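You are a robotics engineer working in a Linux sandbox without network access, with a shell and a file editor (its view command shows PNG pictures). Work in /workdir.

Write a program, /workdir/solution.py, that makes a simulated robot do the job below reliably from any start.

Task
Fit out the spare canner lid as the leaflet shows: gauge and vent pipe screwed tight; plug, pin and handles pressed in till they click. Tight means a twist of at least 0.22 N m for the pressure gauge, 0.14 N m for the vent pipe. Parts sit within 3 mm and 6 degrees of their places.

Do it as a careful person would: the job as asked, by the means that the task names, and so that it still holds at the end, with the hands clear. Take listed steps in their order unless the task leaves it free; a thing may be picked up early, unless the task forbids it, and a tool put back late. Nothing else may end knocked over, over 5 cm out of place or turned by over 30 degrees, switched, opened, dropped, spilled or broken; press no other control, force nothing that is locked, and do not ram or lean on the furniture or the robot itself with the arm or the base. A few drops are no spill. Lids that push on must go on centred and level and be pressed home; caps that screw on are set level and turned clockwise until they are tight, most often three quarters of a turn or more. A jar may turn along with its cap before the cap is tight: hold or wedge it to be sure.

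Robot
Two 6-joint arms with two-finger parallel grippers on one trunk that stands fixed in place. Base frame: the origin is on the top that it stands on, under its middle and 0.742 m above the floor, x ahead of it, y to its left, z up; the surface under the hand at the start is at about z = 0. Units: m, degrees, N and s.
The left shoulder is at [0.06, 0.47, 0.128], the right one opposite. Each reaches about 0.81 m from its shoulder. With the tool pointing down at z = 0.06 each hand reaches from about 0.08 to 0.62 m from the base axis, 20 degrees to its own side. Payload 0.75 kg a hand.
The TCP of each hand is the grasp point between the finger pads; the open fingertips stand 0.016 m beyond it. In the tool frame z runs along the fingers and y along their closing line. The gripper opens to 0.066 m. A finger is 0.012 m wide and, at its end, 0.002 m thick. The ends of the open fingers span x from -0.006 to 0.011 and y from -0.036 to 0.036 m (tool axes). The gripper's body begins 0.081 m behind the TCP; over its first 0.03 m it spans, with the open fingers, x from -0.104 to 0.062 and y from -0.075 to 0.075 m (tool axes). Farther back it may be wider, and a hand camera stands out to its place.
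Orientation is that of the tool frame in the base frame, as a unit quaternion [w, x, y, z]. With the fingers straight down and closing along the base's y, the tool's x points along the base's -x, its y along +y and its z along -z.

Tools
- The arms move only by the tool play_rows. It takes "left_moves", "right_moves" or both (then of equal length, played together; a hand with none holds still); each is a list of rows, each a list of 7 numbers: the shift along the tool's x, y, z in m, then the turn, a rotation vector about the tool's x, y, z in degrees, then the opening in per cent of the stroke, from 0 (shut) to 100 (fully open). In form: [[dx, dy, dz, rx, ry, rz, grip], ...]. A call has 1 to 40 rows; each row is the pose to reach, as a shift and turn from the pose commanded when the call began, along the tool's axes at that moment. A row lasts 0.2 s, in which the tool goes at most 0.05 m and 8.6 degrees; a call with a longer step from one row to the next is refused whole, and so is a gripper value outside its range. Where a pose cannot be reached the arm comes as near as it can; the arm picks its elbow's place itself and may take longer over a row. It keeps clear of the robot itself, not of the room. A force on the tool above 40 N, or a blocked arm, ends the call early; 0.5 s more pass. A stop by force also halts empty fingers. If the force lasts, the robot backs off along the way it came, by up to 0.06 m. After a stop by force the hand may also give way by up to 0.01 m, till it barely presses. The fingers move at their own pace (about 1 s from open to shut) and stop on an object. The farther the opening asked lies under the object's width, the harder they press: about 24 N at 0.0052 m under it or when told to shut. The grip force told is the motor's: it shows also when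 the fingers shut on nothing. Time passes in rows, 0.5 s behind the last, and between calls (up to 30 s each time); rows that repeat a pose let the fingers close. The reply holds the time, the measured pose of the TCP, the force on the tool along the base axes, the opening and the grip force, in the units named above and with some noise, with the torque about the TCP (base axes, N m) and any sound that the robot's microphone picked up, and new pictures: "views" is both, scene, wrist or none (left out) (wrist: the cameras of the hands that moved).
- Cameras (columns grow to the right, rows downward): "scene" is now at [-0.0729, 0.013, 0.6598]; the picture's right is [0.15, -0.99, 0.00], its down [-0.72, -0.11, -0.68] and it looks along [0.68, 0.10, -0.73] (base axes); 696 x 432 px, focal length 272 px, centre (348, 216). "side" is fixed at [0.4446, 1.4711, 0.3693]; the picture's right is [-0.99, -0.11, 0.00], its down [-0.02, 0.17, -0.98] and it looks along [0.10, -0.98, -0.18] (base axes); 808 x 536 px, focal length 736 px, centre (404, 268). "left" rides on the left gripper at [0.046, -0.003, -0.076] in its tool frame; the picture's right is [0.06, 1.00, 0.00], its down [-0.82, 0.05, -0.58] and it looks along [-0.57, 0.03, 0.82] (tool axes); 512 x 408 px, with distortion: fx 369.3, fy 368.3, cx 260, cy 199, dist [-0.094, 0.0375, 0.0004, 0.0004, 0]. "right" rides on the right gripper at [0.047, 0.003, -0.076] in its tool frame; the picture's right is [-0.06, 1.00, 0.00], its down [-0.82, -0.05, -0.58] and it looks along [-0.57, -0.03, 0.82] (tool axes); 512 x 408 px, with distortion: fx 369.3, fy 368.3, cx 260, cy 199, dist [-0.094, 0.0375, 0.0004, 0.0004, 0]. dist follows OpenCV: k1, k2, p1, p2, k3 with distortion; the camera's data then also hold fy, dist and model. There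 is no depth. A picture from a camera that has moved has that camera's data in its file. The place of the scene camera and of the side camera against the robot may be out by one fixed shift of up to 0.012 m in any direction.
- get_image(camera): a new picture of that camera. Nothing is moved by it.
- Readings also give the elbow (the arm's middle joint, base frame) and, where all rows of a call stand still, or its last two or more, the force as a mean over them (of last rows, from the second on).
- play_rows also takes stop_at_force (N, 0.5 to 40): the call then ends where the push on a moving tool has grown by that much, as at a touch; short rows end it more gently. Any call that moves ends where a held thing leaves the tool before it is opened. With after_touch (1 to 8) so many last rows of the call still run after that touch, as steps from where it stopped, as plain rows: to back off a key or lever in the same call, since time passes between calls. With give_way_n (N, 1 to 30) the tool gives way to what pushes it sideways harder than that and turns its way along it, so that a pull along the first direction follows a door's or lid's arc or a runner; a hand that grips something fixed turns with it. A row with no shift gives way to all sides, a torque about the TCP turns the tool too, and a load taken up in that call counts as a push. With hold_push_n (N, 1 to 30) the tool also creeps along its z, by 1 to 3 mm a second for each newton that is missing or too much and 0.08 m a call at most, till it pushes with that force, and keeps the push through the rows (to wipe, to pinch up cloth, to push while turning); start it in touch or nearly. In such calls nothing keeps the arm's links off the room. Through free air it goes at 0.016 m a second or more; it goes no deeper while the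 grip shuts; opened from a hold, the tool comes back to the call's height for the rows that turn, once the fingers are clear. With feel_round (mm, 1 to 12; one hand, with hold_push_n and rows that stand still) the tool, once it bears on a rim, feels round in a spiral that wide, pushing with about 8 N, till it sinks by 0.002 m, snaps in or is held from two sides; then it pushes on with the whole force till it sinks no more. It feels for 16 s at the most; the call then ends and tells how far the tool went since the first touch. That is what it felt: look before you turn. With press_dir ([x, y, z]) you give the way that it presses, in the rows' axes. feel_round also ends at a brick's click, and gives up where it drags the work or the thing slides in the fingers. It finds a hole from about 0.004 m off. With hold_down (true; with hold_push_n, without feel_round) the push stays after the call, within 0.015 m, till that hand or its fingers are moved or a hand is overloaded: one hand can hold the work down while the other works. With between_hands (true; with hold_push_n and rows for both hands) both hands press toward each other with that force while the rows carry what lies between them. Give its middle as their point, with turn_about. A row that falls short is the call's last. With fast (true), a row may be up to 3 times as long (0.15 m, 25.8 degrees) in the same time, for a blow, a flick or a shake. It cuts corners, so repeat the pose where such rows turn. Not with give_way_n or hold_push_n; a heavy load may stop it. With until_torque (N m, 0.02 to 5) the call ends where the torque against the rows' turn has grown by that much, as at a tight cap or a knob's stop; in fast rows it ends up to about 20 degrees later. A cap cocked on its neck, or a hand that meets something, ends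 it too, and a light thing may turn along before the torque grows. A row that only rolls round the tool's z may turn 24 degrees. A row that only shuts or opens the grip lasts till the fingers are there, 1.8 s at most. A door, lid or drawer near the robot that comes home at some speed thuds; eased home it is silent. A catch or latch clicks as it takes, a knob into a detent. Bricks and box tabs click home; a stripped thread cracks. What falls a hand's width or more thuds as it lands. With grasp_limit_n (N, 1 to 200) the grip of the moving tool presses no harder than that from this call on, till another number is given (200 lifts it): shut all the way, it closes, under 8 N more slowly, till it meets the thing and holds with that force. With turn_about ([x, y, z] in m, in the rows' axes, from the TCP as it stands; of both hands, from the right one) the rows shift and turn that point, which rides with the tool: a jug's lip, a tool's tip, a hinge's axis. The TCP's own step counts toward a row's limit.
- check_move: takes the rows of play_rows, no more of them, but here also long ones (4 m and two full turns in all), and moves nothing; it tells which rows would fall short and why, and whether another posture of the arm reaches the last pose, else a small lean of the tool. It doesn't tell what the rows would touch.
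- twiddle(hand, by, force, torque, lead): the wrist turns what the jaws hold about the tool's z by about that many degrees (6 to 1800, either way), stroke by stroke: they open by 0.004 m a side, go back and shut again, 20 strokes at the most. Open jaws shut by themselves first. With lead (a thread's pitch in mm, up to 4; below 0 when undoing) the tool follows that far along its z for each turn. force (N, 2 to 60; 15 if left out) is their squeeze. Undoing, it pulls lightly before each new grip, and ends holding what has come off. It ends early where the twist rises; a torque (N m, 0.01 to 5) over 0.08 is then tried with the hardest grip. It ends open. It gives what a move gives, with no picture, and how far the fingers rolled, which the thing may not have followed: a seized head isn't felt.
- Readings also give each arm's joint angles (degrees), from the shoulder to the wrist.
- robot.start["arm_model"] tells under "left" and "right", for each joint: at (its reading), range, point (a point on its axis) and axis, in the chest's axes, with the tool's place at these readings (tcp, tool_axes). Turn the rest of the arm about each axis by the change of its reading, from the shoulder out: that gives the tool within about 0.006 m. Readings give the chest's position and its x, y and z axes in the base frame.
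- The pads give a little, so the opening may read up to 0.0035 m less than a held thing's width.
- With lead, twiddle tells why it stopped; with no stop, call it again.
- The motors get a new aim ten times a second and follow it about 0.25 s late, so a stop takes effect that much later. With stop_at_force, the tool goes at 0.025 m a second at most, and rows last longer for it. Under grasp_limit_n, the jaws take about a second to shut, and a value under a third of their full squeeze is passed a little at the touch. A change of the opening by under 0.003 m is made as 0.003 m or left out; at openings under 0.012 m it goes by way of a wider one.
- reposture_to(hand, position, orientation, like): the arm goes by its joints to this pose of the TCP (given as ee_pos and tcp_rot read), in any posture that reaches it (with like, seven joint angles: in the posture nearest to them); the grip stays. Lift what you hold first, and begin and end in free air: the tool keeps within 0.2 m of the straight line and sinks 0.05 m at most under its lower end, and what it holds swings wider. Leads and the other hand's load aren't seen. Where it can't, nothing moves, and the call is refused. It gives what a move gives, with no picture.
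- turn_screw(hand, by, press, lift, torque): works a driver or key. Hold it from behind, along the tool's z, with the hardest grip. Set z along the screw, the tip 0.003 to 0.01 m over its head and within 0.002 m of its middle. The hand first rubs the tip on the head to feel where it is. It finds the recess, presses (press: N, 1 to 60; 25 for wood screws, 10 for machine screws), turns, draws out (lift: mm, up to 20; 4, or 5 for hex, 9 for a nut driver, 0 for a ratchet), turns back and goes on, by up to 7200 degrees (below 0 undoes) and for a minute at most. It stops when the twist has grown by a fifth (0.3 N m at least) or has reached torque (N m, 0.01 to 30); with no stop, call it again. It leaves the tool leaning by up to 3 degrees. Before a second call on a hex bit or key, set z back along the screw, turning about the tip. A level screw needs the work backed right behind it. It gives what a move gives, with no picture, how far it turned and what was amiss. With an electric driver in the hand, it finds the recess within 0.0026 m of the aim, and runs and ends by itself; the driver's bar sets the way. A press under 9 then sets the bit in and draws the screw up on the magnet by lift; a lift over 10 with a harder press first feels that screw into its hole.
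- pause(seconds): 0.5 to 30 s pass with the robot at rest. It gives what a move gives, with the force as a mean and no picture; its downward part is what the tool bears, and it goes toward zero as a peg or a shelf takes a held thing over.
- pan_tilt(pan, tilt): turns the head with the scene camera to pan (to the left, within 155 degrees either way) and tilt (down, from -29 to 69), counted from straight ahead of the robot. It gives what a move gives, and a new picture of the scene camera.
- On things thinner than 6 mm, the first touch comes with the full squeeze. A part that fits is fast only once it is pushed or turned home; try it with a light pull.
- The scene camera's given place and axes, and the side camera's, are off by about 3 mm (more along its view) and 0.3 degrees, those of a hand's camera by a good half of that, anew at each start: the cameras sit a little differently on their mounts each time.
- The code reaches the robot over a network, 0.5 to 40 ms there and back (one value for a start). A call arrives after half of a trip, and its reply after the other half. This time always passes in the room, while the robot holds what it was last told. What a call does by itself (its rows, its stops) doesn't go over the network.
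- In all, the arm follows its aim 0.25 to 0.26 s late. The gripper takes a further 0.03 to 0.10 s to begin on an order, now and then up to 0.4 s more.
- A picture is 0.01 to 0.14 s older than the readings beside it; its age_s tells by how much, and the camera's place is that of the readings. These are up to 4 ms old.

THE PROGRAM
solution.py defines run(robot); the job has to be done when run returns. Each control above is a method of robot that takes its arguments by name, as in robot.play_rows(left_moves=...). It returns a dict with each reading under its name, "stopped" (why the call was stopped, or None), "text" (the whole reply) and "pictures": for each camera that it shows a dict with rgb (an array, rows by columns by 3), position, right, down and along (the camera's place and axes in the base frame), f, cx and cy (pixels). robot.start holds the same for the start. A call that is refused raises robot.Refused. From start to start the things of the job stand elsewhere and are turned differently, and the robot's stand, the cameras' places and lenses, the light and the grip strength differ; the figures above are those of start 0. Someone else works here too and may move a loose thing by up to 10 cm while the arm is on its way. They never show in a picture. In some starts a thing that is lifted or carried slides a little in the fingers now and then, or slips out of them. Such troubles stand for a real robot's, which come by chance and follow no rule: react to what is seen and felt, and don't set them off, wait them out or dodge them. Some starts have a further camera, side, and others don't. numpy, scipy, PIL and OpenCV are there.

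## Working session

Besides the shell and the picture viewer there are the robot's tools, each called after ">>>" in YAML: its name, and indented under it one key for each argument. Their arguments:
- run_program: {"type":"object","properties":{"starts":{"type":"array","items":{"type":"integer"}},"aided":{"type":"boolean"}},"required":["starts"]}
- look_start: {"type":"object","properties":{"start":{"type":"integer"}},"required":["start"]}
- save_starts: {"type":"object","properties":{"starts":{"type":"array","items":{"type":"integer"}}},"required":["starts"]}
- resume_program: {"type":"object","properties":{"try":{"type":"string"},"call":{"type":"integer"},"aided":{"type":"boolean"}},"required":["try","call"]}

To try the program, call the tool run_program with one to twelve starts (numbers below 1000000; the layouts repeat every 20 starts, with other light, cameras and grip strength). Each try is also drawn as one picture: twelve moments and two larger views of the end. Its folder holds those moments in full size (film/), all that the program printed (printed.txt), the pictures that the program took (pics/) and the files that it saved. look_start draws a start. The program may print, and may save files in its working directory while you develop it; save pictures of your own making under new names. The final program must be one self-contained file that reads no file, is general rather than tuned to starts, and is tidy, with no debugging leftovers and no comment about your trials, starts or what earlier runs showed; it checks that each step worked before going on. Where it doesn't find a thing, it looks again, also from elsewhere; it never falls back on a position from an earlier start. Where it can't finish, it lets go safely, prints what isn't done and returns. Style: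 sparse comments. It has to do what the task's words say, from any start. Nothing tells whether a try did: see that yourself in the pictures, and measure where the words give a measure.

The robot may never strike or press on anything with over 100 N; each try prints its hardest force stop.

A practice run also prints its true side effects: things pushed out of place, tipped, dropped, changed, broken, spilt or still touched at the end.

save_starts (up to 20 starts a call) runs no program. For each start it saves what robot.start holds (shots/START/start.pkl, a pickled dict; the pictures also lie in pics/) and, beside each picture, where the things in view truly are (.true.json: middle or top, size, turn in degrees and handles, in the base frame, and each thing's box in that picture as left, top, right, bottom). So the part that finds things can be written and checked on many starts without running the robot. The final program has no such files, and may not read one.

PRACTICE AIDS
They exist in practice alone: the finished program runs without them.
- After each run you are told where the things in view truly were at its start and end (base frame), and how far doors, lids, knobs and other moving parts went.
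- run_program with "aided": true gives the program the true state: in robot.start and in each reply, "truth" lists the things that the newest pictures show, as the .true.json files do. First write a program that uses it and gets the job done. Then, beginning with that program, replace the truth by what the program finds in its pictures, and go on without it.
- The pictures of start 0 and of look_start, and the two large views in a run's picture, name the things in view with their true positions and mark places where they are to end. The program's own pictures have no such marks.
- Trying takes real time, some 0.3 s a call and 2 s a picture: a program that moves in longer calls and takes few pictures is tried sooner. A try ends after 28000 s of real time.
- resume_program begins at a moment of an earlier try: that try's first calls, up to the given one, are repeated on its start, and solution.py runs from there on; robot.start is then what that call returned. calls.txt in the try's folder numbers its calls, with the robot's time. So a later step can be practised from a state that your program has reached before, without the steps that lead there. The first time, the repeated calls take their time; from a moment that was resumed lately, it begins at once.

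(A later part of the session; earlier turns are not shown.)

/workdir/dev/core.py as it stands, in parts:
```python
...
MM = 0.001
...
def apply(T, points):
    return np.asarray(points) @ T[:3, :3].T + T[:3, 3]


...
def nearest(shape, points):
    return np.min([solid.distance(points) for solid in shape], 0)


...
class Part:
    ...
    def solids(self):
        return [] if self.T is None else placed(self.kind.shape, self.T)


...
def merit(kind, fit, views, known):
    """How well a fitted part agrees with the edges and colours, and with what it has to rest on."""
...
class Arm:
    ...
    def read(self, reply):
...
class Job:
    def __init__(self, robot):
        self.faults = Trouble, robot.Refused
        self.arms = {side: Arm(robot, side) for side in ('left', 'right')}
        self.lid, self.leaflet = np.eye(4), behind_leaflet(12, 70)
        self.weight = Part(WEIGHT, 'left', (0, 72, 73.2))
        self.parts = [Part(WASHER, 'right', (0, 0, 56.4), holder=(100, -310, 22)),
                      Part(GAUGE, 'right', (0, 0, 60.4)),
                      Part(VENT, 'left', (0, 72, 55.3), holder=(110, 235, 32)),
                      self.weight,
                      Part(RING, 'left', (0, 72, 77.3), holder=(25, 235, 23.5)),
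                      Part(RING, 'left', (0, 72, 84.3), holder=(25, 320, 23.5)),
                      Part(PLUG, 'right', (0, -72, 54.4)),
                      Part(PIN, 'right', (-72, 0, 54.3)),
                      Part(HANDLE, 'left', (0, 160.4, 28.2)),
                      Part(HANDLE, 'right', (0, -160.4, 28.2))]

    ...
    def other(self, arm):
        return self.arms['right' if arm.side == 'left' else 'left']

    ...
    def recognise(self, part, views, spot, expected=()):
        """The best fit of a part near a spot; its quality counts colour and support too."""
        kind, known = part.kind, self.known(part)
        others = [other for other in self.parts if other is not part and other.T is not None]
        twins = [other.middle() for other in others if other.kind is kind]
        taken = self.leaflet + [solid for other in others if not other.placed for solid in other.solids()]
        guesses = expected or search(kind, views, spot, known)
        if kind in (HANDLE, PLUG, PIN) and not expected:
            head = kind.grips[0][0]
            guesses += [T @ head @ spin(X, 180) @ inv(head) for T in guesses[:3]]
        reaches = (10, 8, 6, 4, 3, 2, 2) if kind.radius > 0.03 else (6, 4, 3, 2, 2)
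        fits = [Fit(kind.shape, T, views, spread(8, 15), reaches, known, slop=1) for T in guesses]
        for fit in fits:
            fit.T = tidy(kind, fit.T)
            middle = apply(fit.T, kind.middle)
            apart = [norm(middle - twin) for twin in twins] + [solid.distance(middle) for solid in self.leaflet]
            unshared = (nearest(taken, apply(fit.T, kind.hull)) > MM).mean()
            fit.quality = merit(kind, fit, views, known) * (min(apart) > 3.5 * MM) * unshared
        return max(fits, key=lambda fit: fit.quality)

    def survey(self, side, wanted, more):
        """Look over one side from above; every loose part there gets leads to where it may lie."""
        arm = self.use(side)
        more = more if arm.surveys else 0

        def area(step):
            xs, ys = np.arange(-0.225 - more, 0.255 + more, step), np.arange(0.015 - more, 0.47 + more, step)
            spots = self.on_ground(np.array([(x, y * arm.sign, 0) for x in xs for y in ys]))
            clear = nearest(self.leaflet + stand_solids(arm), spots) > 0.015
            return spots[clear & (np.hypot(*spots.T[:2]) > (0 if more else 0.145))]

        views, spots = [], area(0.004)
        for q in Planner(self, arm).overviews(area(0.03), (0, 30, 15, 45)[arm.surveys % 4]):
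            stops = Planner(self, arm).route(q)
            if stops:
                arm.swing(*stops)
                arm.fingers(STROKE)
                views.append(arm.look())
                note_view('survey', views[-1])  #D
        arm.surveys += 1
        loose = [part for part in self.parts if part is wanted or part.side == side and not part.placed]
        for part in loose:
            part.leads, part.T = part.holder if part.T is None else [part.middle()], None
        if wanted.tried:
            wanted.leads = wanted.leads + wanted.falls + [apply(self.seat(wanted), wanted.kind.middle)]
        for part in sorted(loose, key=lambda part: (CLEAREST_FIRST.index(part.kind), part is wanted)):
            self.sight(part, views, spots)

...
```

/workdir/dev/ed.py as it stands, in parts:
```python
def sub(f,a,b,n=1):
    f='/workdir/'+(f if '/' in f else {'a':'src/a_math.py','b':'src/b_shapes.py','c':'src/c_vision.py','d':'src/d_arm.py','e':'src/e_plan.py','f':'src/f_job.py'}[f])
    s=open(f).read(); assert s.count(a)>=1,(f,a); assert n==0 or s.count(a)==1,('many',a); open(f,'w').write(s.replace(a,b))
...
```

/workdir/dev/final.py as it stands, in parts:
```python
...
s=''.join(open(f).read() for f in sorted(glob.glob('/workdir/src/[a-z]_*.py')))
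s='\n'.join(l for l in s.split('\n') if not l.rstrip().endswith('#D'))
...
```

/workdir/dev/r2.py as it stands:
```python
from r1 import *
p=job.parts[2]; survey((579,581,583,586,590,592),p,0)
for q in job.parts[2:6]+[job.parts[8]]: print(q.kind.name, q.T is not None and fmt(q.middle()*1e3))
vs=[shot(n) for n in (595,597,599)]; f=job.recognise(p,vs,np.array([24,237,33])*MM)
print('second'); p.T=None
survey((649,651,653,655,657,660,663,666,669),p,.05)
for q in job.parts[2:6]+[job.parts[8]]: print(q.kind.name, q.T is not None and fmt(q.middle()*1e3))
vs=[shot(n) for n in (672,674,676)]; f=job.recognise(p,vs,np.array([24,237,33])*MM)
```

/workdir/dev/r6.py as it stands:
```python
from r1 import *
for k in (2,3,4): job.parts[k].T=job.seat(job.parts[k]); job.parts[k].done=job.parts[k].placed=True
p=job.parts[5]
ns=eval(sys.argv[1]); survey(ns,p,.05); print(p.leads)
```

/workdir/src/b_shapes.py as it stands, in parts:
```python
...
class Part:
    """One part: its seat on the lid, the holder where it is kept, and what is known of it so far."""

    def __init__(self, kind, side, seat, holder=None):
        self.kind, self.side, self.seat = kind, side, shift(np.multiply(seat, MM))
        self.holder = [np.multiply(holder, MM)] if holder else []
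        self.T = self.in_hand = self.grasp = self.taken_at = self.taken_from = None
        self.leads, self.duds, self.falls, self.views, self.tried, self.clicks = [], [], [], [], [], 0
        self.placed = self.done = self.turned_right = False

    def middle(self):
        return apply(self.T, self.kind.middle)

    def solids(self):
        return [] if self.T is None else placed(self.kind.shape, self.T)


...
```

```bash
cd /workdir; python3 - <<'E'
p='src/b_shapes.py'; s=open(p).read()
for old,new in [('''"""One part: its seat on the lid, the holder where it is kept, and what is known of it so far."""''','''"""One part: its seat on the lid, the holders where it may be kept, and what is known of it so far."""'''),
 ("def __init__(self, kind, side, seat, holder=None):","def __init__(self, kind, side, seat, holders=()):"),
 ("self.holder = [np.multiply(holder, MM)] if holder else []","self.holders = list(np.multiply(holders, MM))")]:
    assert old in s; s=s.replace(old,new)
open(p,'w').write(s)
p='src/f_job.py'; s=open(p).read()
for old,new in [("holder=(100, -310, 22))","holders=[(100, -310, 22)])"),("holder=(110, 235, 32))","holders=[(110, 235, 32)])"),
 ("holder=(25, 235, 23.5))","holders=[(25, 235, 23.5), (25, 320, 23.5)])"),("holder=(25, 320, 23.5))","holders=[(25, 320, 23.5), (25, 235, 23.5)])"),
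 ("part.holder if part.T is None","part.holders if part.T is None")]:
    assert old in s; s=s.replace(old,new)
open(p,'w').write(s)
E
grep -n "holder\b" src/*.py dev/logger.py dev/main.py dev/final.py; cd dev; sed -i 's/part.holder if/part.holders if/' r1.py; cat ../src/[a-y]_*.py logger.py > core.py
(python3 r6.py "(1046,1048,1050,1052,1054,1056,1058,1060,1062)" > /tmp/r6a.txt 2>&1 &
python3 r6.py "(1150,1152,1154,1156,1159,1161,1163,1165,1167,1169,1171)" > /tmp/r6b.txt 2>&1 &
wait); for f in a b; do echo $f; grep -v suspect /tmp/r6$f.txt | tail -15; done; ls *.py | tr '\n' ' '; nproc
```

```text
a
   rec ring 3 (25.00 320.00 23.50) -> (29.99 330.70 20.65) tilt 70 q 0.24 n 247
   rec ring 3 (25.00 235.00 23.50) -> (9.11 235.83 39.59) tilt 81 q 0.60 n 397
   rec ring 1 (-167.00 237.00 20.00) -> (-146.59 251.89 36.08) tilt 60 q 0.26 n 116
   rec ring 2 (-183.00 265.00 20.00) -> (-166.05 271.00 19.99) tilt 74 q 0.24 n 232
   rec ring 1 (305.00 -35.00 20.00) -> (287.95 -37.58 22.63) tilt 88 q 0.18 n 107
   rec ring 2 (-179.00 245.00 20.00) -> (-174.83 244.09 21.74) tilt 88 q 0.25 n 172
   rec ring 2 (-183.00 273.00 20.00) -> (-167.18 272.43 16.80) tilt 66 q 0.23 n 220
   rec ring 3 (-3.00 269.00 20.00) -> (16.26 248.79 18.42) tilt 66 q 0.15 n 256
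   rec ring 1 (-19.00 77.00 60.65) -> (-0.68 70.76 75.65) tilt 2 q 0.63 n 58
   rec ring 1 (-171.00 217.00 20.00) -> (-152.20 235.32 38.14) tilt 61 q 0.21 n 120
0|13|0 sight ring (0.63 0.60) (-0.68 70.76 75.65)
0|18|0 sight handle (0.77) (-142.54 278.30 22.21)
[array([-0.0007,  0.0708,  0.0757]), array([0.0091, 0.2358, 0.0396])]
b
   rec ring 3 (25.00 320.00 23.50) -> (30.72 311.84 20.26) tilt 56 q 0.23 n 221
   rec ring 2 (25.00 235.00 23.50) -> (9.91 235.87 39.00) tilt 81 q 0.63 n 180
   rec ring 1 (-175.00 241.00 20.00) -> (-154.03 250.37 24.71) tilt 60 q 0.18 n 128
   rec ring 1 (-187.00 269.00 20.00) -> (-166.47 290.88 19.67) tilt 63 q 0.55 n 121
   rec ring 3 (177.00 -7.00 20.00) -> (168.89 13.06 31.38) tilt 78 q 0.45 n 325
   rec ring 3 (-11.00 65.00 60.65) -> (-3.57 71.25 79.66) tilt 1 q 0.68 n 122
   rec ring 3 (-11.00 37.00 60.65) -> (-3.55 61.40 60.36) tilt 33 q 0.06 n 150
   rec ring 1 (-171.00 217.00 20.00) -> (-151.42 222.23 29.01) tilt 81 q 0.27 n 135
0|13|0 sight ring (0.68 0.63 0.55) (-3.57 71.25 79.66)
0|34|0 sight handle (0.59) (-143.54 280.00 19.39)
[array([-0.0036,  0.0713,  0.0797]), array([0.0099, 0.2359, 0.039 ]), array([-0.1665,  0.2909,  0.0197])]
ba.py c1.py c3.py c4.py c5.py c6.py c7.py cm1.py cm2.py col.py core.py crop.py d1.py d2.py d3.py d4.py d5.py d6.py d7.py d8.py d9.py dims.py dims2.py drop.py ed.py f1.py f2.py fg.py final.py g.py h1.py hd.py hx.py hz.py k1.py k2.py kin.py lf.py lf2.py lf3.py lib0.py logger.py lt.py m1.py m2.py m3.py main.py may1.py mont.py off.py p1.py p2.py p3.py p4.py p5.py p6.py pr.py q.py q2.py q3.py q4.py r1.py r162.py r2.py r3.py r4.py r5.py r6.py rel.py res.py rp.py s1.py s2.py s3.py s4.py s5.py s6.py s7.py t1.py t10.py t11.py t12.py t13.py t14.py t2.py t3.py t4.py t5.py t6.py t7.py t8.py t9.py tq.py tr.py v1.py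 v2.py v3.py v4.py v5.py v6.py w.py x.py x1.py 2
```

```bash
cd /workdir; python3 - <<'E'
p='src/f_job.py'; s=open(p).read()
for old,new in [("""        taken = self.leaflet + [solid for other in others if not other.placed for solid in other.solids()]
""","""        loose = [other.solids() for other in others if not (other.placed or part.placed)]
"""),
("""            unshared = (nearest(taken, apply(fit.T, kind.hull)) > MM).mean()
            fit.quality = merit(kind, fit, views, known) * (min(apart) > 3.5 * MM) * unshared
""","""            overlap = max([0] + [(nearest(solids, apply(fit.T, kind.hull)) < MM).mean() for solids in loose])
            fit.quality = merit(kind, fit, views, known) * (min(apart) > 3.5 * MM) * (1 - overlap)
"""),
('''"""The best fit of a part near a spot; its quality counts colour and support too."""''','''"""The best fit of a part near a spot; its quality counts colour, support and other parts there too."""''')]:
    assert old in s; s=s.replace(old,new)
open(p,'w').write(s)
E
cd dev; cat ../src/[a-y]_*.py logger.py > core.py; python3 r2.py > /tmp/r2.txt 2>&1; grep -v "suspect\|rec " /tmp/r2.txt | grep sight; grep "rec vent pipe 3 (24" /tmp/r2.txt; cd ..; python3 dev/final.py; wc -l solution.py; python3 -m pyflakes solution.py 2>&1 | head; cp solution.py /tmp/solution_076.py; rm -rf /tmp/src_076; cp -r src /tmp/src_076; diff /tmp/solution_075.py solution.py
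```

```text
0|1|0 sight ring (0.82) (24.14 235.87 23.03)
0|3|0 sight ring (0.75) (24.07 320.19 22.34)
0|6|0 sight weight (0.74) (107.46 304.02 36.77)
0|10|0 sight handle (0.79) (-142.70 278.37 20.80)
0|22|0 sight vent pipe (0.52 0.48 0.43) (136.85 381.64 9.45)
0|25|0 sight ring (0.78) (24.88 236.01 24.98)
0|38|0 sight ring (0.70 0.42) (24.45 320.92 22.56)
0|56|0 sight weight (0.68 0.68) (106.67 303.46 36.25)
0|66|0 sight handle (0.73 0.69) (-142.86 278.16 21.98)
0|82|0 sight vent pipe (0.58 0.57 0.57) (135.45 381.34 11.20)
   rec vent pipe 3 (24.00 237.00 33.00) -> (25.17 235.00 34.94) tilt 9 q 0.30 n 377
   rec vent pipe 3 (24.00 237.00 33.00) -> (24.78 236.11 33.98) tilt 4 q 0.29 n 381
1852 lines; []
1851 solution.py
python3.13: No module named pyflakes
289c289
<             entry=45, drop=1, paint=lambda red, yellow, light: yellow > 0.14)
---
>             entry=45, drop=1, paint=lambda red, yellow, light: (yellow > 0.14) | (light > 1.4))  # brass may glare
323c323
<     """One part: its seat on the lid, the holder where it is kept, and what is known of it so far."""
---
>     """One part: its seat on the lid, the holders where it may be kept, and what is known of it so far."""
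325c325
<     def __init__(self, kind, side, seat, holder=None):
---
>     def __init__(self, kind, side, seat, holders=()):
327c327
<         self.holder = [np.multiply(holder, MM)] if holder else []
---
>         self.holders = list(np.multiply(holders, MM))
634c634
<     return fit.quality * colour * support * 0.7 ** on_edge * 0.85 ** on_back * 0.8 ** (len(views) == 1)
---
>     return fit.quality * colour * support * 0.8 ** on_edge * 0.85 ** on_back * 0.8 ** (len(views) == 1)
1296c1296
<         self.parts = [Part(WASHER, 'right', (0, 0, 56.4), holder=(100, -310, 22)),
---
>         self.parts = [Part(WASHER, 'right', (0, 0, 56.4), holders=[(100, -310, 22)]),
1298c1298
<                       Part(VENT, 'left', (0, 72, 55.3), holder=(110, 235, 32)),
---
>                       Part(VENT, 'left', (0, 72, 55.3), holders=[(110, 235, 32)]),
1300,1301c1300,1301
<                       Part(RING, 'left', (0, 72, 77.3), holder=(25, 235, 23.5)),
<                       Part(RING, 'left', (0, 72, 84.3), holder=(25, 320, 23.5)),
---
>                       Part(RING, 'left', (0, 72, 77.3), holders=[(25, 235, 23.5), (25, 320, 23.5)]),
>                       Part(RING, 'left', (0, 72, 84.3), holders=[(25, 320, 23.5), (25, 235, 23.5)]),
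1389c1389
<         """The best fit of a part near a spot; its quality counts colour and support too."""
---
>         """The best fit of a part near a spot; its quality counts colour, support and other parts there too."""
1391,1392c1391,1393
<         twins = [other.middle() for other in self.parts
<                  if other.kind is kind and other is not part and other.T is not None]
---
>         others = [other for other in self.parts if other is not part and other.T is not None]
>         twins = [other.middle() for other in others if other.kind is kind]
>         loose = [other.solids() for other in others if not (other.placed or part.placed)]
1403c1404,1405
<             fit.quality = merit(kind, fit, views, known) * (min(apart) > 3.5 * MM)
---
>             overlap = max([0] + [(nearest(solids, apply(fit.T, kind.hull)) < MM).mean() for solids in loose])
>             fit.quality = merit(kind, fit, views, known) * (min(apart) > 3.5 * MM) * (1 - overlap)
1427c1429
<             part.leads, part.T = part.holder if part.T is None else [part.middle()], None
---
>             part.leads, part.T = part.holders if part.T is None else [part.middle()], None
```

>>> run_program:
  starts: [182,174,175,176,177,178]

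```text
start 182: the program ran to its end; ended at 2145 s after 2000 calls; force stops 0; side effects: none; picture: runs/077_start182/film.png
truly, at the start (base frame, m): gauge washer middle [0.345, -0.315, 0.022], turned -90.0 degrees; regulator weight middle [0.353, 0.298, 0.037], turned 14.0 degrees; weight ring middle [0.27, 0.23, 0.024], turned -90.0 degrees; weight ring middle [0.27, 0.315, 0.024], turned -90.0 degrees; pressure gauge middle [0.414, -0.383, 0.019], turned 54.0 degrees; vent pipe middle [0.381, 0.375, 0.014], turned 158.0 degrees; safety plug middle [0.367, -0.207, 0.022], turned -97.0 degrees; lock pin middle [0.452, -0.235, 0.008], turned 104.0 degrees; lid handle middle [0.103, 0.273, 0.023], turned 131.0 degrees; lid handle middle [0.154, -0.339, 0.023], turned -117.0 degrees; spare canner lid middle [0.245, -0.005, 0.042], turned -90.0 degrees; canner board middle [0.255, -0.005, 0.016], turned -90.0 degrees; canner leaflet middle [0.538, 0.199, 0.133], turned -90.0 degrees
truly, at the end (base frame, m): gauge washer middle [0.245, -0.005, 0.058], turned -39.0 degrees; regulator weight middle [0.245, 0.066, 0.098], turned -20.0 degrees; weight ring middle [0.244, 0.065, 0.081], turned -143.0 degrees; weight ring middle [0.246, 0.066, 0.088], turned -138.0 degrees; pressure gauge middle [0.245, -0.005, 0.099], turned -90.0 degrees; vent pipe middle [0.245, 0.067, 0.075], turned -3.0 degrees; safety plug middle [0.245, -0.077, 0.064], turned -72.0 degrees; lock pin middle [0.173, -0.005, 0.067], turned 20.0 degrees; lid handle middle [0.245, 0.155, 0.039], turned -89.0 degrees; lid handle middle [0.245, -0.165, 0.039], turned -90.0 degrees; canner leaflet middle [0.538, 0.199, 0.133], turned -90.0 degrees
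The gauge is tight: the wrist reads 0.64 N m.
The vent pipe is tight: the wrist reads 0.40 N m.
The pin needs another go: the arm fell short.
The handle needs another go: it has moved.
The lid is fitted out.

start 174: the program ran to its end; ended at 1840 s after 1205 calls; force stops 0; side effects: none; picture: runs/077_start174/film.png
truly, at the start (base frame, m): gauge washer middle [0.345, -0.315, 0.022], turned -90.0 degrees; regulator weight middle [0.187, 0.391, 0.015], turned 0.0 degrees; weight ring middle [0.27, 0.23, 0.024], turned -90.0 degrees; weight ring middle [0.27, 0.315, 0.024], turned -90.0 degrees; pressure gauge middle [0.293, -0.376, 0.02], turned 93.0 degrees; vent pipe middle [0.355, 0.23, 0.032], turned -90.0 degrees; safety plug middle [0.395, -0.263, 0.022], turned -121.0 degrees; lock pin middle [0.425, -0.244, 0.013], turned -51.0 degrees; lid handle middle [0.098, 0.276, 0.023], turned -177.0 degrees; lid handle middle [0.12, -0.249, 0.023], turned 16.0 degrees; spare canner lid middle [0.245, -0.005, 0.042], turned -90.0 degrees; canner board middle [0.255, -0.005, 0.016], turned -90.0 degrees; canner leaflet middle [0.533, 0.194, 0.133], turned -88.0 degrees
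truly, at the end (base frame, m): gauge washer middle [0.246, -0.003, 0.058], turned -25.0 degrees; regulator weight middle [0.246, 0.067, 0.098], turned 38.0 degrees; weight ring middle [0.246, 0.067, 0.081], turned -160.0 degrees; weight ring middle [0.247, 0.067, 0.088], turned -142.0 degrees; pressure gauge middle [0.246, -0.004, 0.099], turned -90.0 degrees; vent pipe middle [0.246, 0.068, 0.075], turned -115.0 degrees; safety plug middle [0.246, -0.076, 0.064], turned -89.0 degrees; lock pin middle [0.174, -0.004, 0.067], turned -95.0 degrees; lid handle middle [0.246, 0.156, 0.039], turned -89.0 degrees; lid handle middle [0.245, -0.164, 0.039], turned -91.0 degrees; canner leaflet middle [0.533, 0.194, 0.133], turned -88.0 degrees
The gauge is tight: the wrist reads 0.69 N m.
The vent pipe is tight: the wrist reads 0.35 N m.
The lid is fitted out.

start 175: the program ran to its end; ended at 1717 s after 907 calls; force stops 0; side effects: none; picture: runs/077_start175/film.png
truly, at the start (base frame, m): gauge washer middle [0.445, -0.315, 0.022], turned -90.0 degrees; regulator weight middle [0.486, 0.376, 0.031], turned 63.0 degrees; weight ring middle [0.37, 0.23, 0.024], turned -90.0 degrees; weight ring middle [0.37, 0.315, 0.024], turned -90.0 degrees; pressure gauge middle [0.406, -0.23, 0.023], turned 40.0 degrees; vent pipe middle [0.267, 0.345, 0.026], turned 133.0 degrees; safety plug middle [0.395, -0.381, 0.01], turned -144.0 degrees; lock pin middle [0.436, -0.361, 0.02], turned -92.0 degrees; lid handle middle [0.451, 0.267, 0.023], turned -87.0 degrees; lid handle middle [0.183, -0.324, 0.017], turned 0.0 degrees; spare canner lid middle [0.345, -0.005, 0.042], turned -90.0 degrees; canner board middle [0.355, -0.005, 0.016],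 turned -90.0 degrees; canner leaflet middle [0.638, 0.211, 0.133], turned -90.0 degrees
truly, at the end (base frame, m): gauge washer middle [0.343, -0.007, 0.058], turned -19.0 degrees; regulator weight middle [0.343, 0.065, 0.098], turned -81.0 degrees; weight ring middle [0.344, 0.065, 0.081], turned -162.0 degrees; weight ring middle [0.343, 0.065, 0.088], turned 159.0 degrees; pressure gauge middle [0.343, -0.007, 0.099], turned -90.0 degrees; vent pipe middle [0.343, 0.065, 0.075], turned 67.0 degrees; safety plug middle [0.343, -0.079, 0.064], turned -175.0 degrees; lock pin middle [0.271, -0.007, 0.067], turned 159.0 degrees; lid handle middle [0.343, 0.153, 0.039], turned -89.0 degrees; lid handle middle [0.343, -0.167, 0.039], turned -89.0 degrees
The gauge is tight: the wrist reads 0.56 N m.
The vent pipe is tight: the wrist reads 0.41 N m.
The lid is fitted out.

start 176: the program ran to its end; ended at 1659 s after 1046 calls; force stops 0; side effects: none; picture: runs/077_start176/film.png
truly, at the start (base frame, m): gauge washer middle [0.345, -0.315, 0.022], turned -90.0 degrees; regulator weight middle [0.369, 0.261, 0.037], turned 148.0 degrees; weight ring middle [0.27, 0.23, 0.024], turned -90.0 degrees; weight ring middle [0.27, 0.315, 0.024], turned -90.0 degrees; pressure gauge middle [0.374, -0.375, 0.02], turned -64.0 degrees; vent pipe middle [0.382, 0.392, 0.014], turned -41.0 degrees; safety plug middle [0.355, -0.231, 0.022], turned 111.0 degrees; lock pin middle [0.319, -0.418, 0.008], turned -11.0 degrees; lid handle middle [0.083, 0.259, 0.02], turned -159.0 degrees; lid handle middle [0.218, -0.282, 0.023], turned -155.0 degrees; spare canner lid middle [0.245, -0.005, 0.042], turned -90.0 degrees; canner board middle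 [0.255, -0.005, 0.016], turned -90.0 degrees; canner leaflet middle [0.531, 0.185, 0.133], turned -92.0 degrees
truly, at the end (base frame, m): gauge washer middle [0.246, -0.006, 0.058], turned -46.0 degrees; regulator weight middle [0.245, 0.066, 0.098], turned 129.0 degrees; weight ring middle [0.245, 0.066, 0.081], turned -151.0 degrees; weight ring middle [0.245, 0.066, 0.088], turned -127.0 degrees; pressure gauge middle [0.245, -0.005, 0.099], turned -91.0 degrees; vent pipe middle [0.245, 0.067, 0.075], turned 2.0 degrees; safety plug middle [0.245, -0.077, 0.064], turned 127.0 degrees; lock pin middle [0.173, -0.005, 0.067], turned 127.0 degrees; lid handle middle [0.245, 0.155, 0.039], turned -90.0 degrees; lid handle middle [0.245, -0.165, 0.039], turned 90.0 degrees; canner leaflet middle [0.531, 0.185, 0.133], turned -92.0 degrees
The gauge is tight: the wrist reads 0.55 N m.
The vent pipe is tight: the wrist reads 0.44 N m.
The lid is fitted out.

start 177: the program ran to its end; ended at 1812 s after 913 calls; force stops 0; side effects: none; picture: runs/077_start177/film.png
truly, at the start (base frame, m): gauge washer middle [0.445, -0.315, 0.022], turned -90.0 degrees; regulator weight middle [0.486, 0.333, 0.037], turned 64.0 degrees; weight ring middle [0.37, 0.23, 0.024], turned -90.0 degrees; weight ring middle [0.37, 0.315, 0.024], turned -90.0 degrees; pressure gauge middle [0.403, -0.23, 0.023], turned 59.0 degrees; vent pipe middle [0.24, 0.317, 0.026], turned -119.0 degrees; safety plug middle [0.507, -0.221, 0.022], turned 81.0 degrees; lock pin middle [0.348, -0.391, 0.013], turned -79.0 degrees; lid handle middle [0.4, 0.391, 0.011], turned -102.0 degrees; lid handle middle [0.308, -0.277, 0.023], turned -115.0 degrees; spare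 canner lid middle [0.345, -0.005, 0.042], turned -90.0 degrees; canner board middle [0.355, -0.005, 0.016], turned -90.0 degrees; canner leaflet middle [0.63, 0.183, 0.133], turned -89.0 degrees
truly, at the end (base frame, m): gauge washer middle [0.344, -0.005, 0.058], turned -51.0 degrees; regulator weight middle [0.345, 0.065, 0.098], turned 53.0 degrees; weight ring middle [0.346, 0.065, 0.088], turned -124.0 degrees; weight ring middle [0.346, 0.066, 0.081], turned -156.0 degrees; pressure gauge middle [0.345, -0.006, 0.099], turned -90.0 degrees; vent pipe middle [0.345, 0.066, 0.075], turned 26.0 degrees; safety plug middle [0.345, -0.078, 0.064], turned 116.0 degrees; lock pin middle [0.273, -0.006, 0.067], turned -168.0 degrees; lid handle middle [0.345, 0.154, 0.039], turned -90.0 degrees; lid handle middle [0.344, -0.166, 0.039], turned 90.0 degrees
The gauge is tight: the wrist reads 0.57 N m.
The vent pipe is tight: the wrist reads 0.32 N m.
The handle needs another go: it has moved.
The lid is fitted out.

start 178: the program ran to its end; ended at 1810 s after 1237 calls; force stops 0; side effects: none; picture: runs/077_start178/film.png
truly, at the start (base frame, m): gauge washer middle [0.345, -0.315, 0.022], turned -90.0 degrees; regulator weight middle [0.344, 0.398, 0.015], turned -3.0 degrees; weight ring middle [0.27, 0.23, 0.024], turned -90.0 degrees; weight ring middle [0.27, 0.315, 0.024], turned -90.0 degrees; pressure gauge middle [0.425, -0.117, 0.021], turned 74.0 degrees; vent pipe middle [0.206, 0.228, 0.026], turned -153.0 degrees; safety plug middle [0.378, -0.414, 0.01], turned -27.0 degrees; lock pin middle [0.384, -0.253, 0.02], turned 19.0 degrees; lid handle middle [0.177, 0.372, 0.019], turned 118.0 degrees; lid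 handle middle [0.186, -0.234, 0.023], turned 77.0 degrees; spare canner lid middle [0.245, -0.005, 0.042], turned -90.0 degrees; canner board middle [0.255, -0.005, 0.016], turned -90.0 degrees; canner leaflet middle [0.525, 0.215, 0.133], turned -90.0 degrees
truly, at the end (base frame, m): gauge washer middle [0.245, -0.004, 0.058], turned -79.0 degrees; regulator weight middle [0.244, 0.068, 0.098], turned 82.0 degrees; weight ring middle [0.245, 0.067, 0.081], turned -144.0 degrees; weight ring middle [0.244, 0.069, 0.088], turned -168.0 degrees; pressure gauge middle [0.245, -0.004, 0.099], turned -90.0 degrees; vent pipe middle [0.244, 0.068, 0.075], turned 42.0 degrees; safety plug middle [0.245, -0.076, 0.064], turned -23.0 degrees; lock pin middle [0.173, -0.004, 0.067], turned -145.0 degrees; lid handle middle [0.244, 0.156, 0.039], turned 90.0 degrees; lid handle middle [0.245, -0.164, 0.039], turned -89.0 degrees; canner leaflet middle [0.525, 0.215, 0.133], turned -90.0 degrees
The gauge is tight: the wrist reads 0.51 N m.
The vent pipe is tight: the wrist reads 0.32 N m.
The handle needs another go: it has moved.
The lid is fitted out.
```

```bash
cd /workdir; cmp solution.py /tmp/solution_076.py && echo same; ls runs | tail -8; awk '{print $3}' runs/077_start182/calls.txt | sort | uniq -c; tail -2 runs/077_start182/calls.txt
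```

```text
same
075_start164
075_start165
077_start174
077_start175
077_start176
077_start177
077_start178
077_start182
   2000 s
1999 2137.6 s play_rows
2000 2144.8 s play_rows
```

View /workdir/runs/077_start182/film.png

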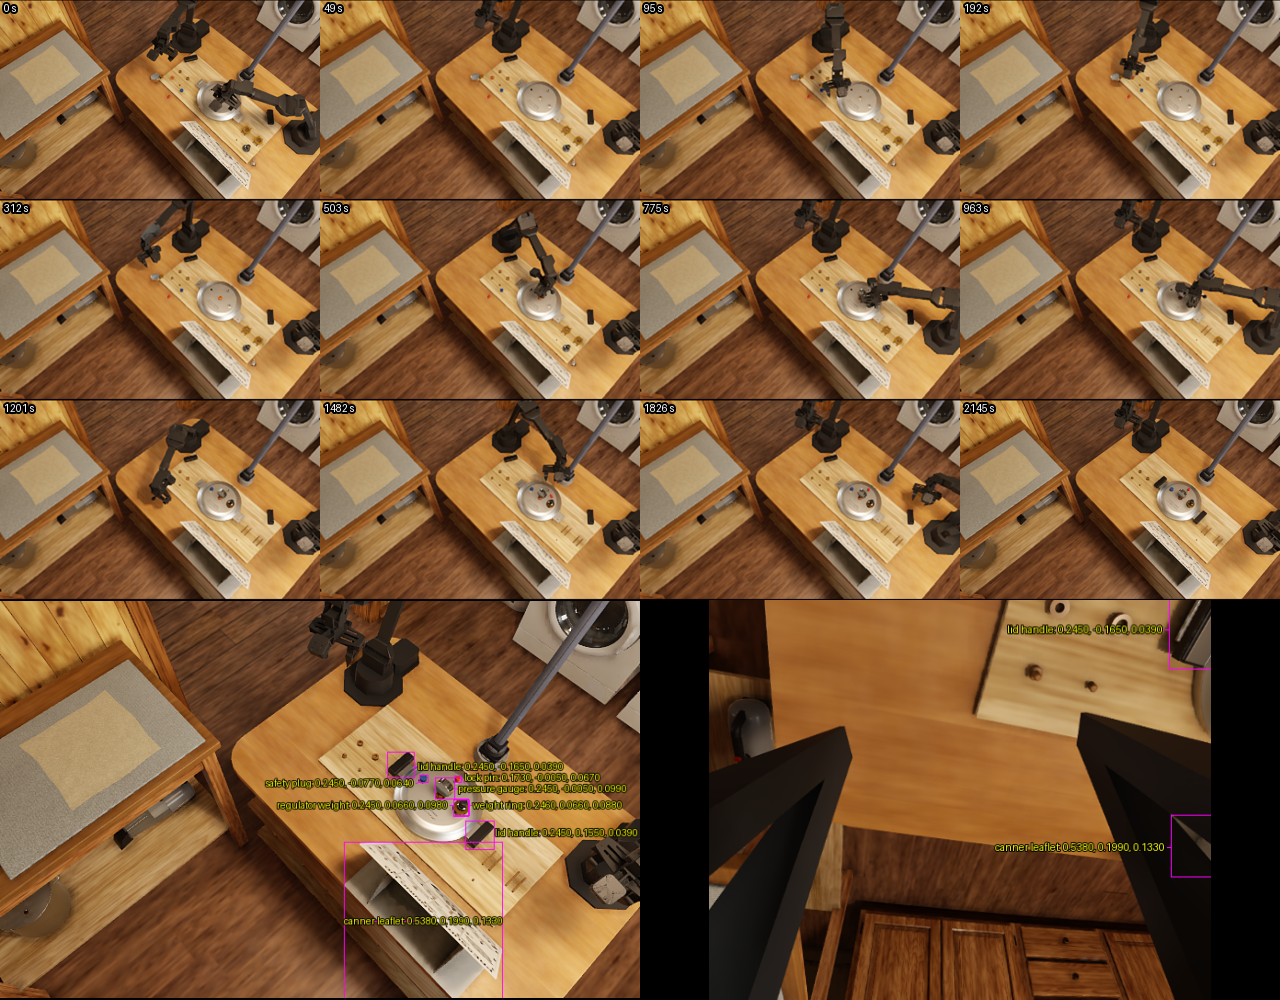

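```bash
cd /workdir; for d in runs/077_*; do echo $d $(stat -c %y $d/solution.py | cut -c12-19) $(ls -tr --time-style=+%T -l $d/pics | sed -n 2p | awk '{print $6}') $(stat -c %y $d/film.png | cut -c12-19); done; ps aux --sort=-%cpu | head -4 | cut -c1-160; df -h /workdir | tail -1
```

```text
runs/077_start174 03:42:46 00:00:00 00:00:00
runs/077_start175 03:42:29 00:00:00 00:00:00
runs/077_start176 03:42:46 00:00:00 00:00:00
runs/077_start177 03:42:29 00:00:00 00:00:00
runs/077_start178 03:42:27 00:00:00 00:00:00
runs/077_start182 03:42:29 00:00:00 00:00:00
USER       PID %CPU %MEM    VSZ   RSS TTY      STAT START   TIME COMMAND
root         1  0.5  0.3  68036 15500 ?        S<Ll Dec29  10:24 /process_api --firecracker-init --addr 0.0.0.0:2024 --max-ws-buffer-size 32768 --block-local-co
root        51  0.0  0.0      0     0 ?        S    Dec29   0:46 [kswapd0]
/dev/vda        252G   18G   64G  22% /
```

>>> run_program:
  starts: [179,186,187,191]

```text
start 179: the program ran to its end; ended at 1635 s after 895 calls; force stops 0; side effects: none; picture: runs/078_start179/film.png
truly, at the start (base frame, m): gauge washer middle [0.445, -0.315, 0.022], turned -90.0 degrees; regulator weight middle [0.44, 0.354, 0.037], turned -25.0 degrees; weight ring middle [0.37, 0.23, 0.024], turned -90.0 degrees; weight ring middle [0.37, 0.315, 0.024], turned -90.0 degrees; pressure gauge middle [0.555, -0.062, 0.011], turned 135.0 degrees; vent pipe middle [0.217, 0.317, 0.026], turned 67.0 degrees; safety plug middle [0.428, -0.396, 0.01], turned 105.0 degrees; lock pin middle [0.5, -0.261, 0.02], turned 101.0 degrees; lid handle middle [0.298, 0.304, 0.023], turned -169.0 degrees; lid handle middle [0.294, -0.306, 0.023], turned 148.0 degrees; spare canner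 lid middle [0.345, -0.005, 0.042], turned -90.0 degrees; canner board middle [0.355, -0.005, 0.016], turned -90.0 degrees; canner leaflet middle [0.636, 0.231, 0.133], turned -90.0 degrees
truly, at the end (base frame, m): gauge washer middle [0.345, -0.007, 0.058], turned -44.0 degrees; regulator weight middle [0.345, 0.066, 0.098], turned -82.0 degrees; weight ring middle [0.346, 0.066, 0.081], turned -151.0 degrees; weight ring middle [0.345, 0.067, 0.088], turned -145.0 degrees; pressure gauge middle [0.345, -0.006, 0.099], turned -90.0 degrees; vent pipe middle [0.345, 0.066, 0.075], turned 53.0 degrees; safety plug middle [0.344, -0.078, 0.064], turned 131.0 degrees; lock pin middle [0.273, -0.006, 0.067], turned 129.0 degrees; lid handle middle [0.346, 0.154, 0.039], turned -90.0 degrees; lid handle middle [0.344, -0.166, 0.039], turned 90.0 degrees
The gauge is tight: the wrist reads 0.52 N m.
The vent pipe is tight: the wrist reads 0.34 N m.
The lid is fitted out.

start 186: the program ran to its end; ended at 1736 s after 897 calls; force stops 0; side effects: none; picture: runs/078_start186/film.png
truly, at the start (base frame, m): gauge washer middle [0.445, -0.315, 0.022], turned -90.0 degrees; regulator weight middle [0.22, 0.348, 0.037], turned -127.0 degrees; weight ring middle [0.37, 0.23, 0.024], turned -90.0 degrees; weight ring middle [0.37, 0.315, 0.024], turned -90.0 degrees; pressure gauge middle [0.388, -0.386, 0.018], turned 48.0 degrees; vent pipe middle [0.24, 0.212, 0.026], turned -98.0 degrees; safety plug middle [0.503, -0.312, 0.022], turned -156.0 degrees; lock pin middle [0.397, -0.234, 0.02], turned 171.0 degrees; lid handle middle [0.255, 0.255, 0.023], turned -90.0 degrees; lid handle middle [0.289, -0.381, 0.02], turned 156.0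 degrees; spare canner lid middle [0.345, -0.005, 0.042], turned -90.0 degrees; canner board middle [0.355, -0.005, 0.016], turned -90.0 degrees; canner leaflet middle [0.636, 0.199, 0.133], turned -91.0 degrees
truly, at the end (base frame, m): gauge washer middle [0.344, -0.005, 0.058], turned -79.0 degrees; regulator weight middle [0.345, 0.066, 0.098], turned -147.0 degrees; weight ring middle [0.345, 0.065, 0.081], turned -147.0 degrees; weight ring middle [0.346, 0.066, 0.088], turned -132.0 degrees; pressure gauge middle [0.344, -0.006, 0.099], turned -90.0 degrees; vent pipe middle [0.344, 0.066, 0.075], turned 39.0 degrees; safety plug middle [0.344, -0.078, 0.064], turned -123.0 degrees; lock pin middle [0.272, -0.006, 0.067], turned 119.0 degrees; lid handle middle [0.344, 0.154, 0.039], turned -90.0 degrees; lid handle middle [0.344, -0.166, 0.039], turned 90.0 degrees
The gauge is tight: the wrist reads 0.45 N m.
The vent pipe is tight: the wrist reads 0.40 N m.
The lid is fitted out.

start 187: the program ran to its end; ended at 1818 s after 929 calls; force stops 0; side effects: none; picture: runs/078_start187/film.png
truly, at the start (base frame, m): gauge washer middle [0.445, -0.315, 0.022], turned -90.0 degrees; regulator weight middle [0.276, 0.256, 0.037], turned 103.0 degrees; weight ring middle [0.37, 0.23, 0.024], turned -90.0 degrees; weight ring middle [0.37, 0.315, 0.024], turned -90.0 degrees; pressure gauge middle [0.449, -0.377, 0.02], turned -22.0 degrees; vent pipe middle [0.486, 0.397, 0.014], turned 66.0 degrees; safety plug middle [0.509, -0.297, 0.022], turned 135.0 degrees; lock pin middle [0.403, -0.207, 0.02], turned -18.0 degrees; lid handle middle [0.173, 0.308, 0.019], turned -138.0 degrees; lid handle middle [0.179, -0.278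, 0.02], turned -119.0 degrees; spare canner lid middle [0.345, -0.005, 0.042], turned -90.0 degrees; canner board middle [0.355, -0.005, 0.016], turned -90.0 degrees; canner leaflet middle [0.627, 0.227, 0.133], turned -90.0 degrees
truly, at the end (base frame, m): gauge washer middle [0.343, -0.005, 0.058], turned -98.0 degrees; regulator weight middle [0.343, 0.065, 0.098], turned 100.0 degrees; weight ring middle [0.344, 0.065, 0.081], turned -146.0 degrees; weight ring middle [0.344, 0.065, 0.088], turned -128.0 degrees; pressure gauge middle [0.344, -0.006, 0.099], turned -91.0 degrees; vent pipe middle [0.343, 0.066, 0.075], turned 57.0 degrees; safety plug middle [0.344, -0.078, 0.064], turned 174.0 degrees; lock pin middle [0.272, -0.006, 0.067], turned 160.0 degrees; lid handle middle [0.343, 0.154, 0.039], turned -89.0 degrees; lid handle middle [0.344, -0.166, 0.039], turned 90.0 degrees
The gauge needs another go: missed.
The gauge is tight: the wrist reads 0.45 N m.
The vent pipe is tight: the wrist reads 0.39 N m.
The handle needs another go: it has moved.
The lid is fitted out.

start 191: the program ran to its end; ended at 1663 s after 862 calls; force stops 0; side effects: none; picture: runs/078_start191/film.png
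truly, at the start (base frame, m): gauge washer middle [0.445, -0.315, 0.022], turned -90.0 degrees; regulator weight middle [0.244, 0.403, 0.015], turned -179.0 degrees; weight ring middle [0.37, 0.23, 0.024], turned -90.0 degrees; weight ring middle [0.37, 0.315, 0.024], turned -90.0 degrees; pressure gauge middle [0.523, -0.137, 0.021], turned 63.0 degrees; vent pipe middle [0.481, 0.35, 0.026], turned 20.0 degrees; safety plug middle [0.411, -0.401, 0.01], turned -109.0 degrees; lock pin middle [0.467, -0.41, 0.007], turned -155.0 degrees; lid handle middle [0.255, 0.255, 0.023], turned -90.0 degrees; lid handle middle [0.2, -0.295, 0.023], turned -180.0 degrees; spare canner lid middle [0.345, -0.005, 0.042], turned -90.0 degrees; canner board middle [0.355, -0.005, 0.016], turned -90.0 degrees; canner leaflet middle [0.625, 0.215, 0.133], turned -90.0 degrees
truly, at the end (base frame, m): gauge washer middle [0.344, -0.005, 0.058], turned -80.0 degrees; regulator weight middle [0.344, 0.066, 0.098], turned -52.0 degrees; weight ring middle [0.345, 0.066, 0.081], turned -148.0 degrees; weight ring middle [0.344, 0.065, 0.088], turned 176.0 degrees; pressure gauge middle [0.344, -0.005, 0.099], turned -90.0 degrees; vent pipe middle [0.344, 0.067, 0.075], turned -44.0 degrees; safety plug middle [0.344, -0.077, 0.064], turned -65.0 degrees; lock pin middle [0.272, -0.006, 0.067], turned 165.0 degrees; lid handle middle [0.344, 0.155, 0.039], turned -90.0 degrees; lid handle middle [0.345, -0.165, 0.039], turned 91.0 degrees
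The gauge is tight: the wrist reads 0.52 N m.
The vent pipe is tight: the wrist reads 0.32 N m.
The lid is fitted out.
```

```bash
cd /workdir; for d in runs/077_* runs/078_*; do cmp -s solution.py $d/solution.py && echo "$d same"; done; python3 -c "import ast;ast.parse(open('solution.py').read());print('parses')"; echo '--- leftovers:'; grep -nE "#D|truth|pickle|open\(|imwrite|imread|say\(|note\(|note_view|mark\(" solution.py; echo '--- comments:'; grep -n "#" solution.py; echo '--- head:'; sed -n 1,25p solution.py
```

```text
runs/077_start174 same
runs/077_start175 same
runs/077_start176 same
runs/077_start177 same
runs/077_start178 same
runs/077_start182 same
runs/078_start179 same
runs/078_start186 same
runs/078_start187 same
runs/078_start191 same
parses
--- leftovers:
--- comments:
103:# ---------------------------------------------------------------- shapes
258:# ---------------------------------------------------------------- parts
289:            entry=45, drop=1, paint=lambda red, yellow, light: (yellow > 0.14) | (light > 1.4))  # brass may glare
316:GAUGE_HEADING = -84  # whole turns and a few degrees later, the dial faces the lock pin
317:THREAD_LEAD_IN = 16  # degrees that a loose gauge turns before its thread catches
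346:# ---------------------------------------------------------------- pictures
652:# ---------------------------------------------------------------- arms
934:# ---------------------------------------------------------------- planning
1202:# ---------------------------------------------------------------- the job
1307:    # the scene, and getting about in it
1357:    # looking
1553:    # handling
--- head:
"""Fit out the spare canner lid: washer, gauge, vent pipe, weight, rings, plug, pin, handles.

All poses are 4 x 4 matrices in the lid's frame (origin on the table under the lid's middle).
Both arms are calibrated against the lid with their own cameras; parts are found by fitting
edge models to the pictures.
"""
import contextlib
import copy
import itertools
import operator

import cv2
import numpy as np
from scipy.spatial.transform import Rotation

X, Y, Z = np.eye(3)
MM = 0.001
rad, deg, norm, by_cost = np.radians, np.degrees, np.linalg.norm, operator.itemgetter(0)


def rot(v):
    return cv2.Rodrigues(np.asarray(v, float))[0]


def rotvec(R):
```

View /workdir/runs/078_start187/film.png

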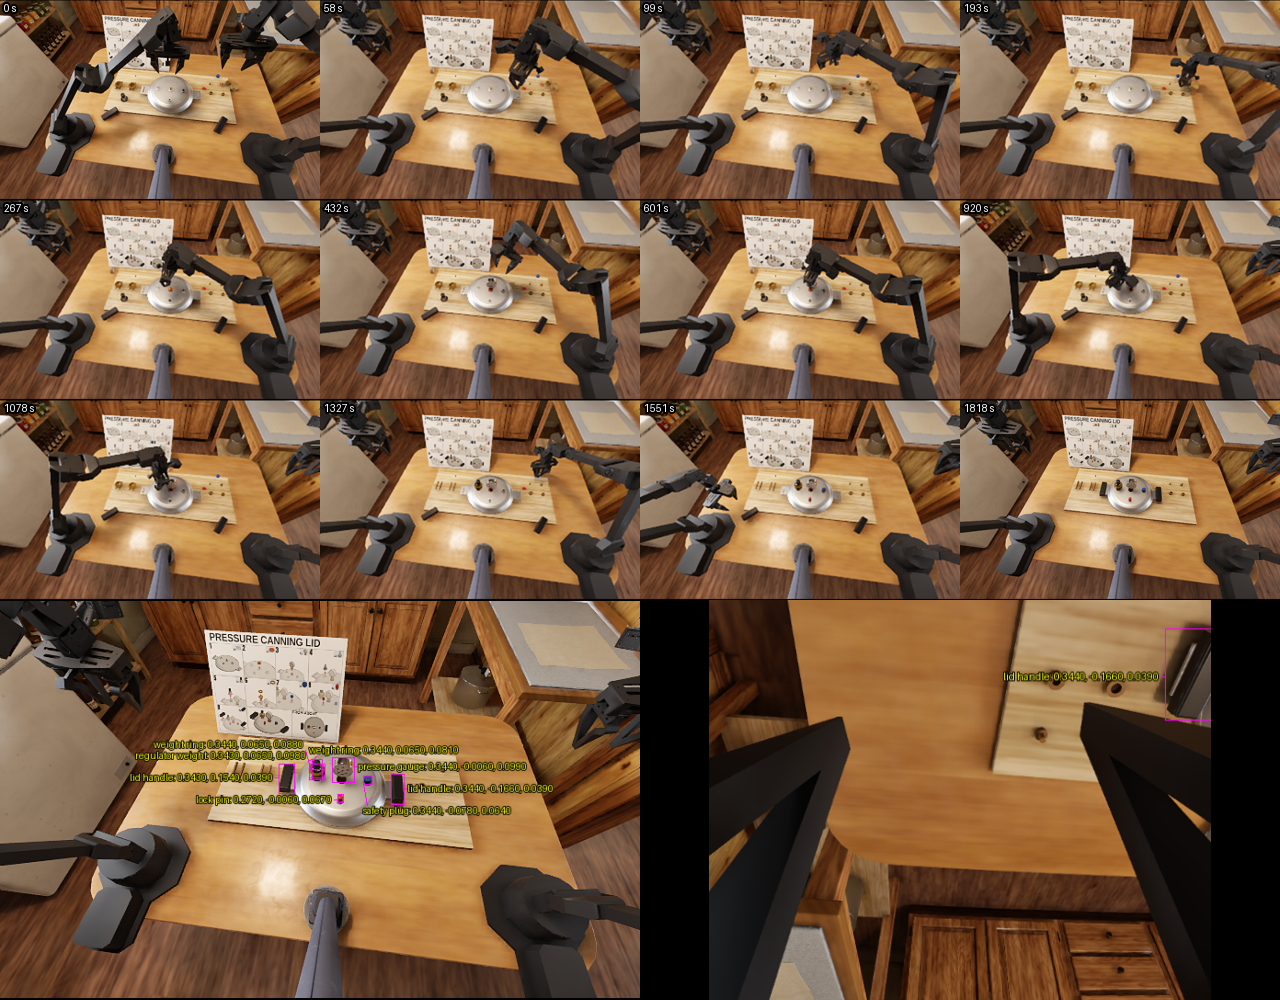

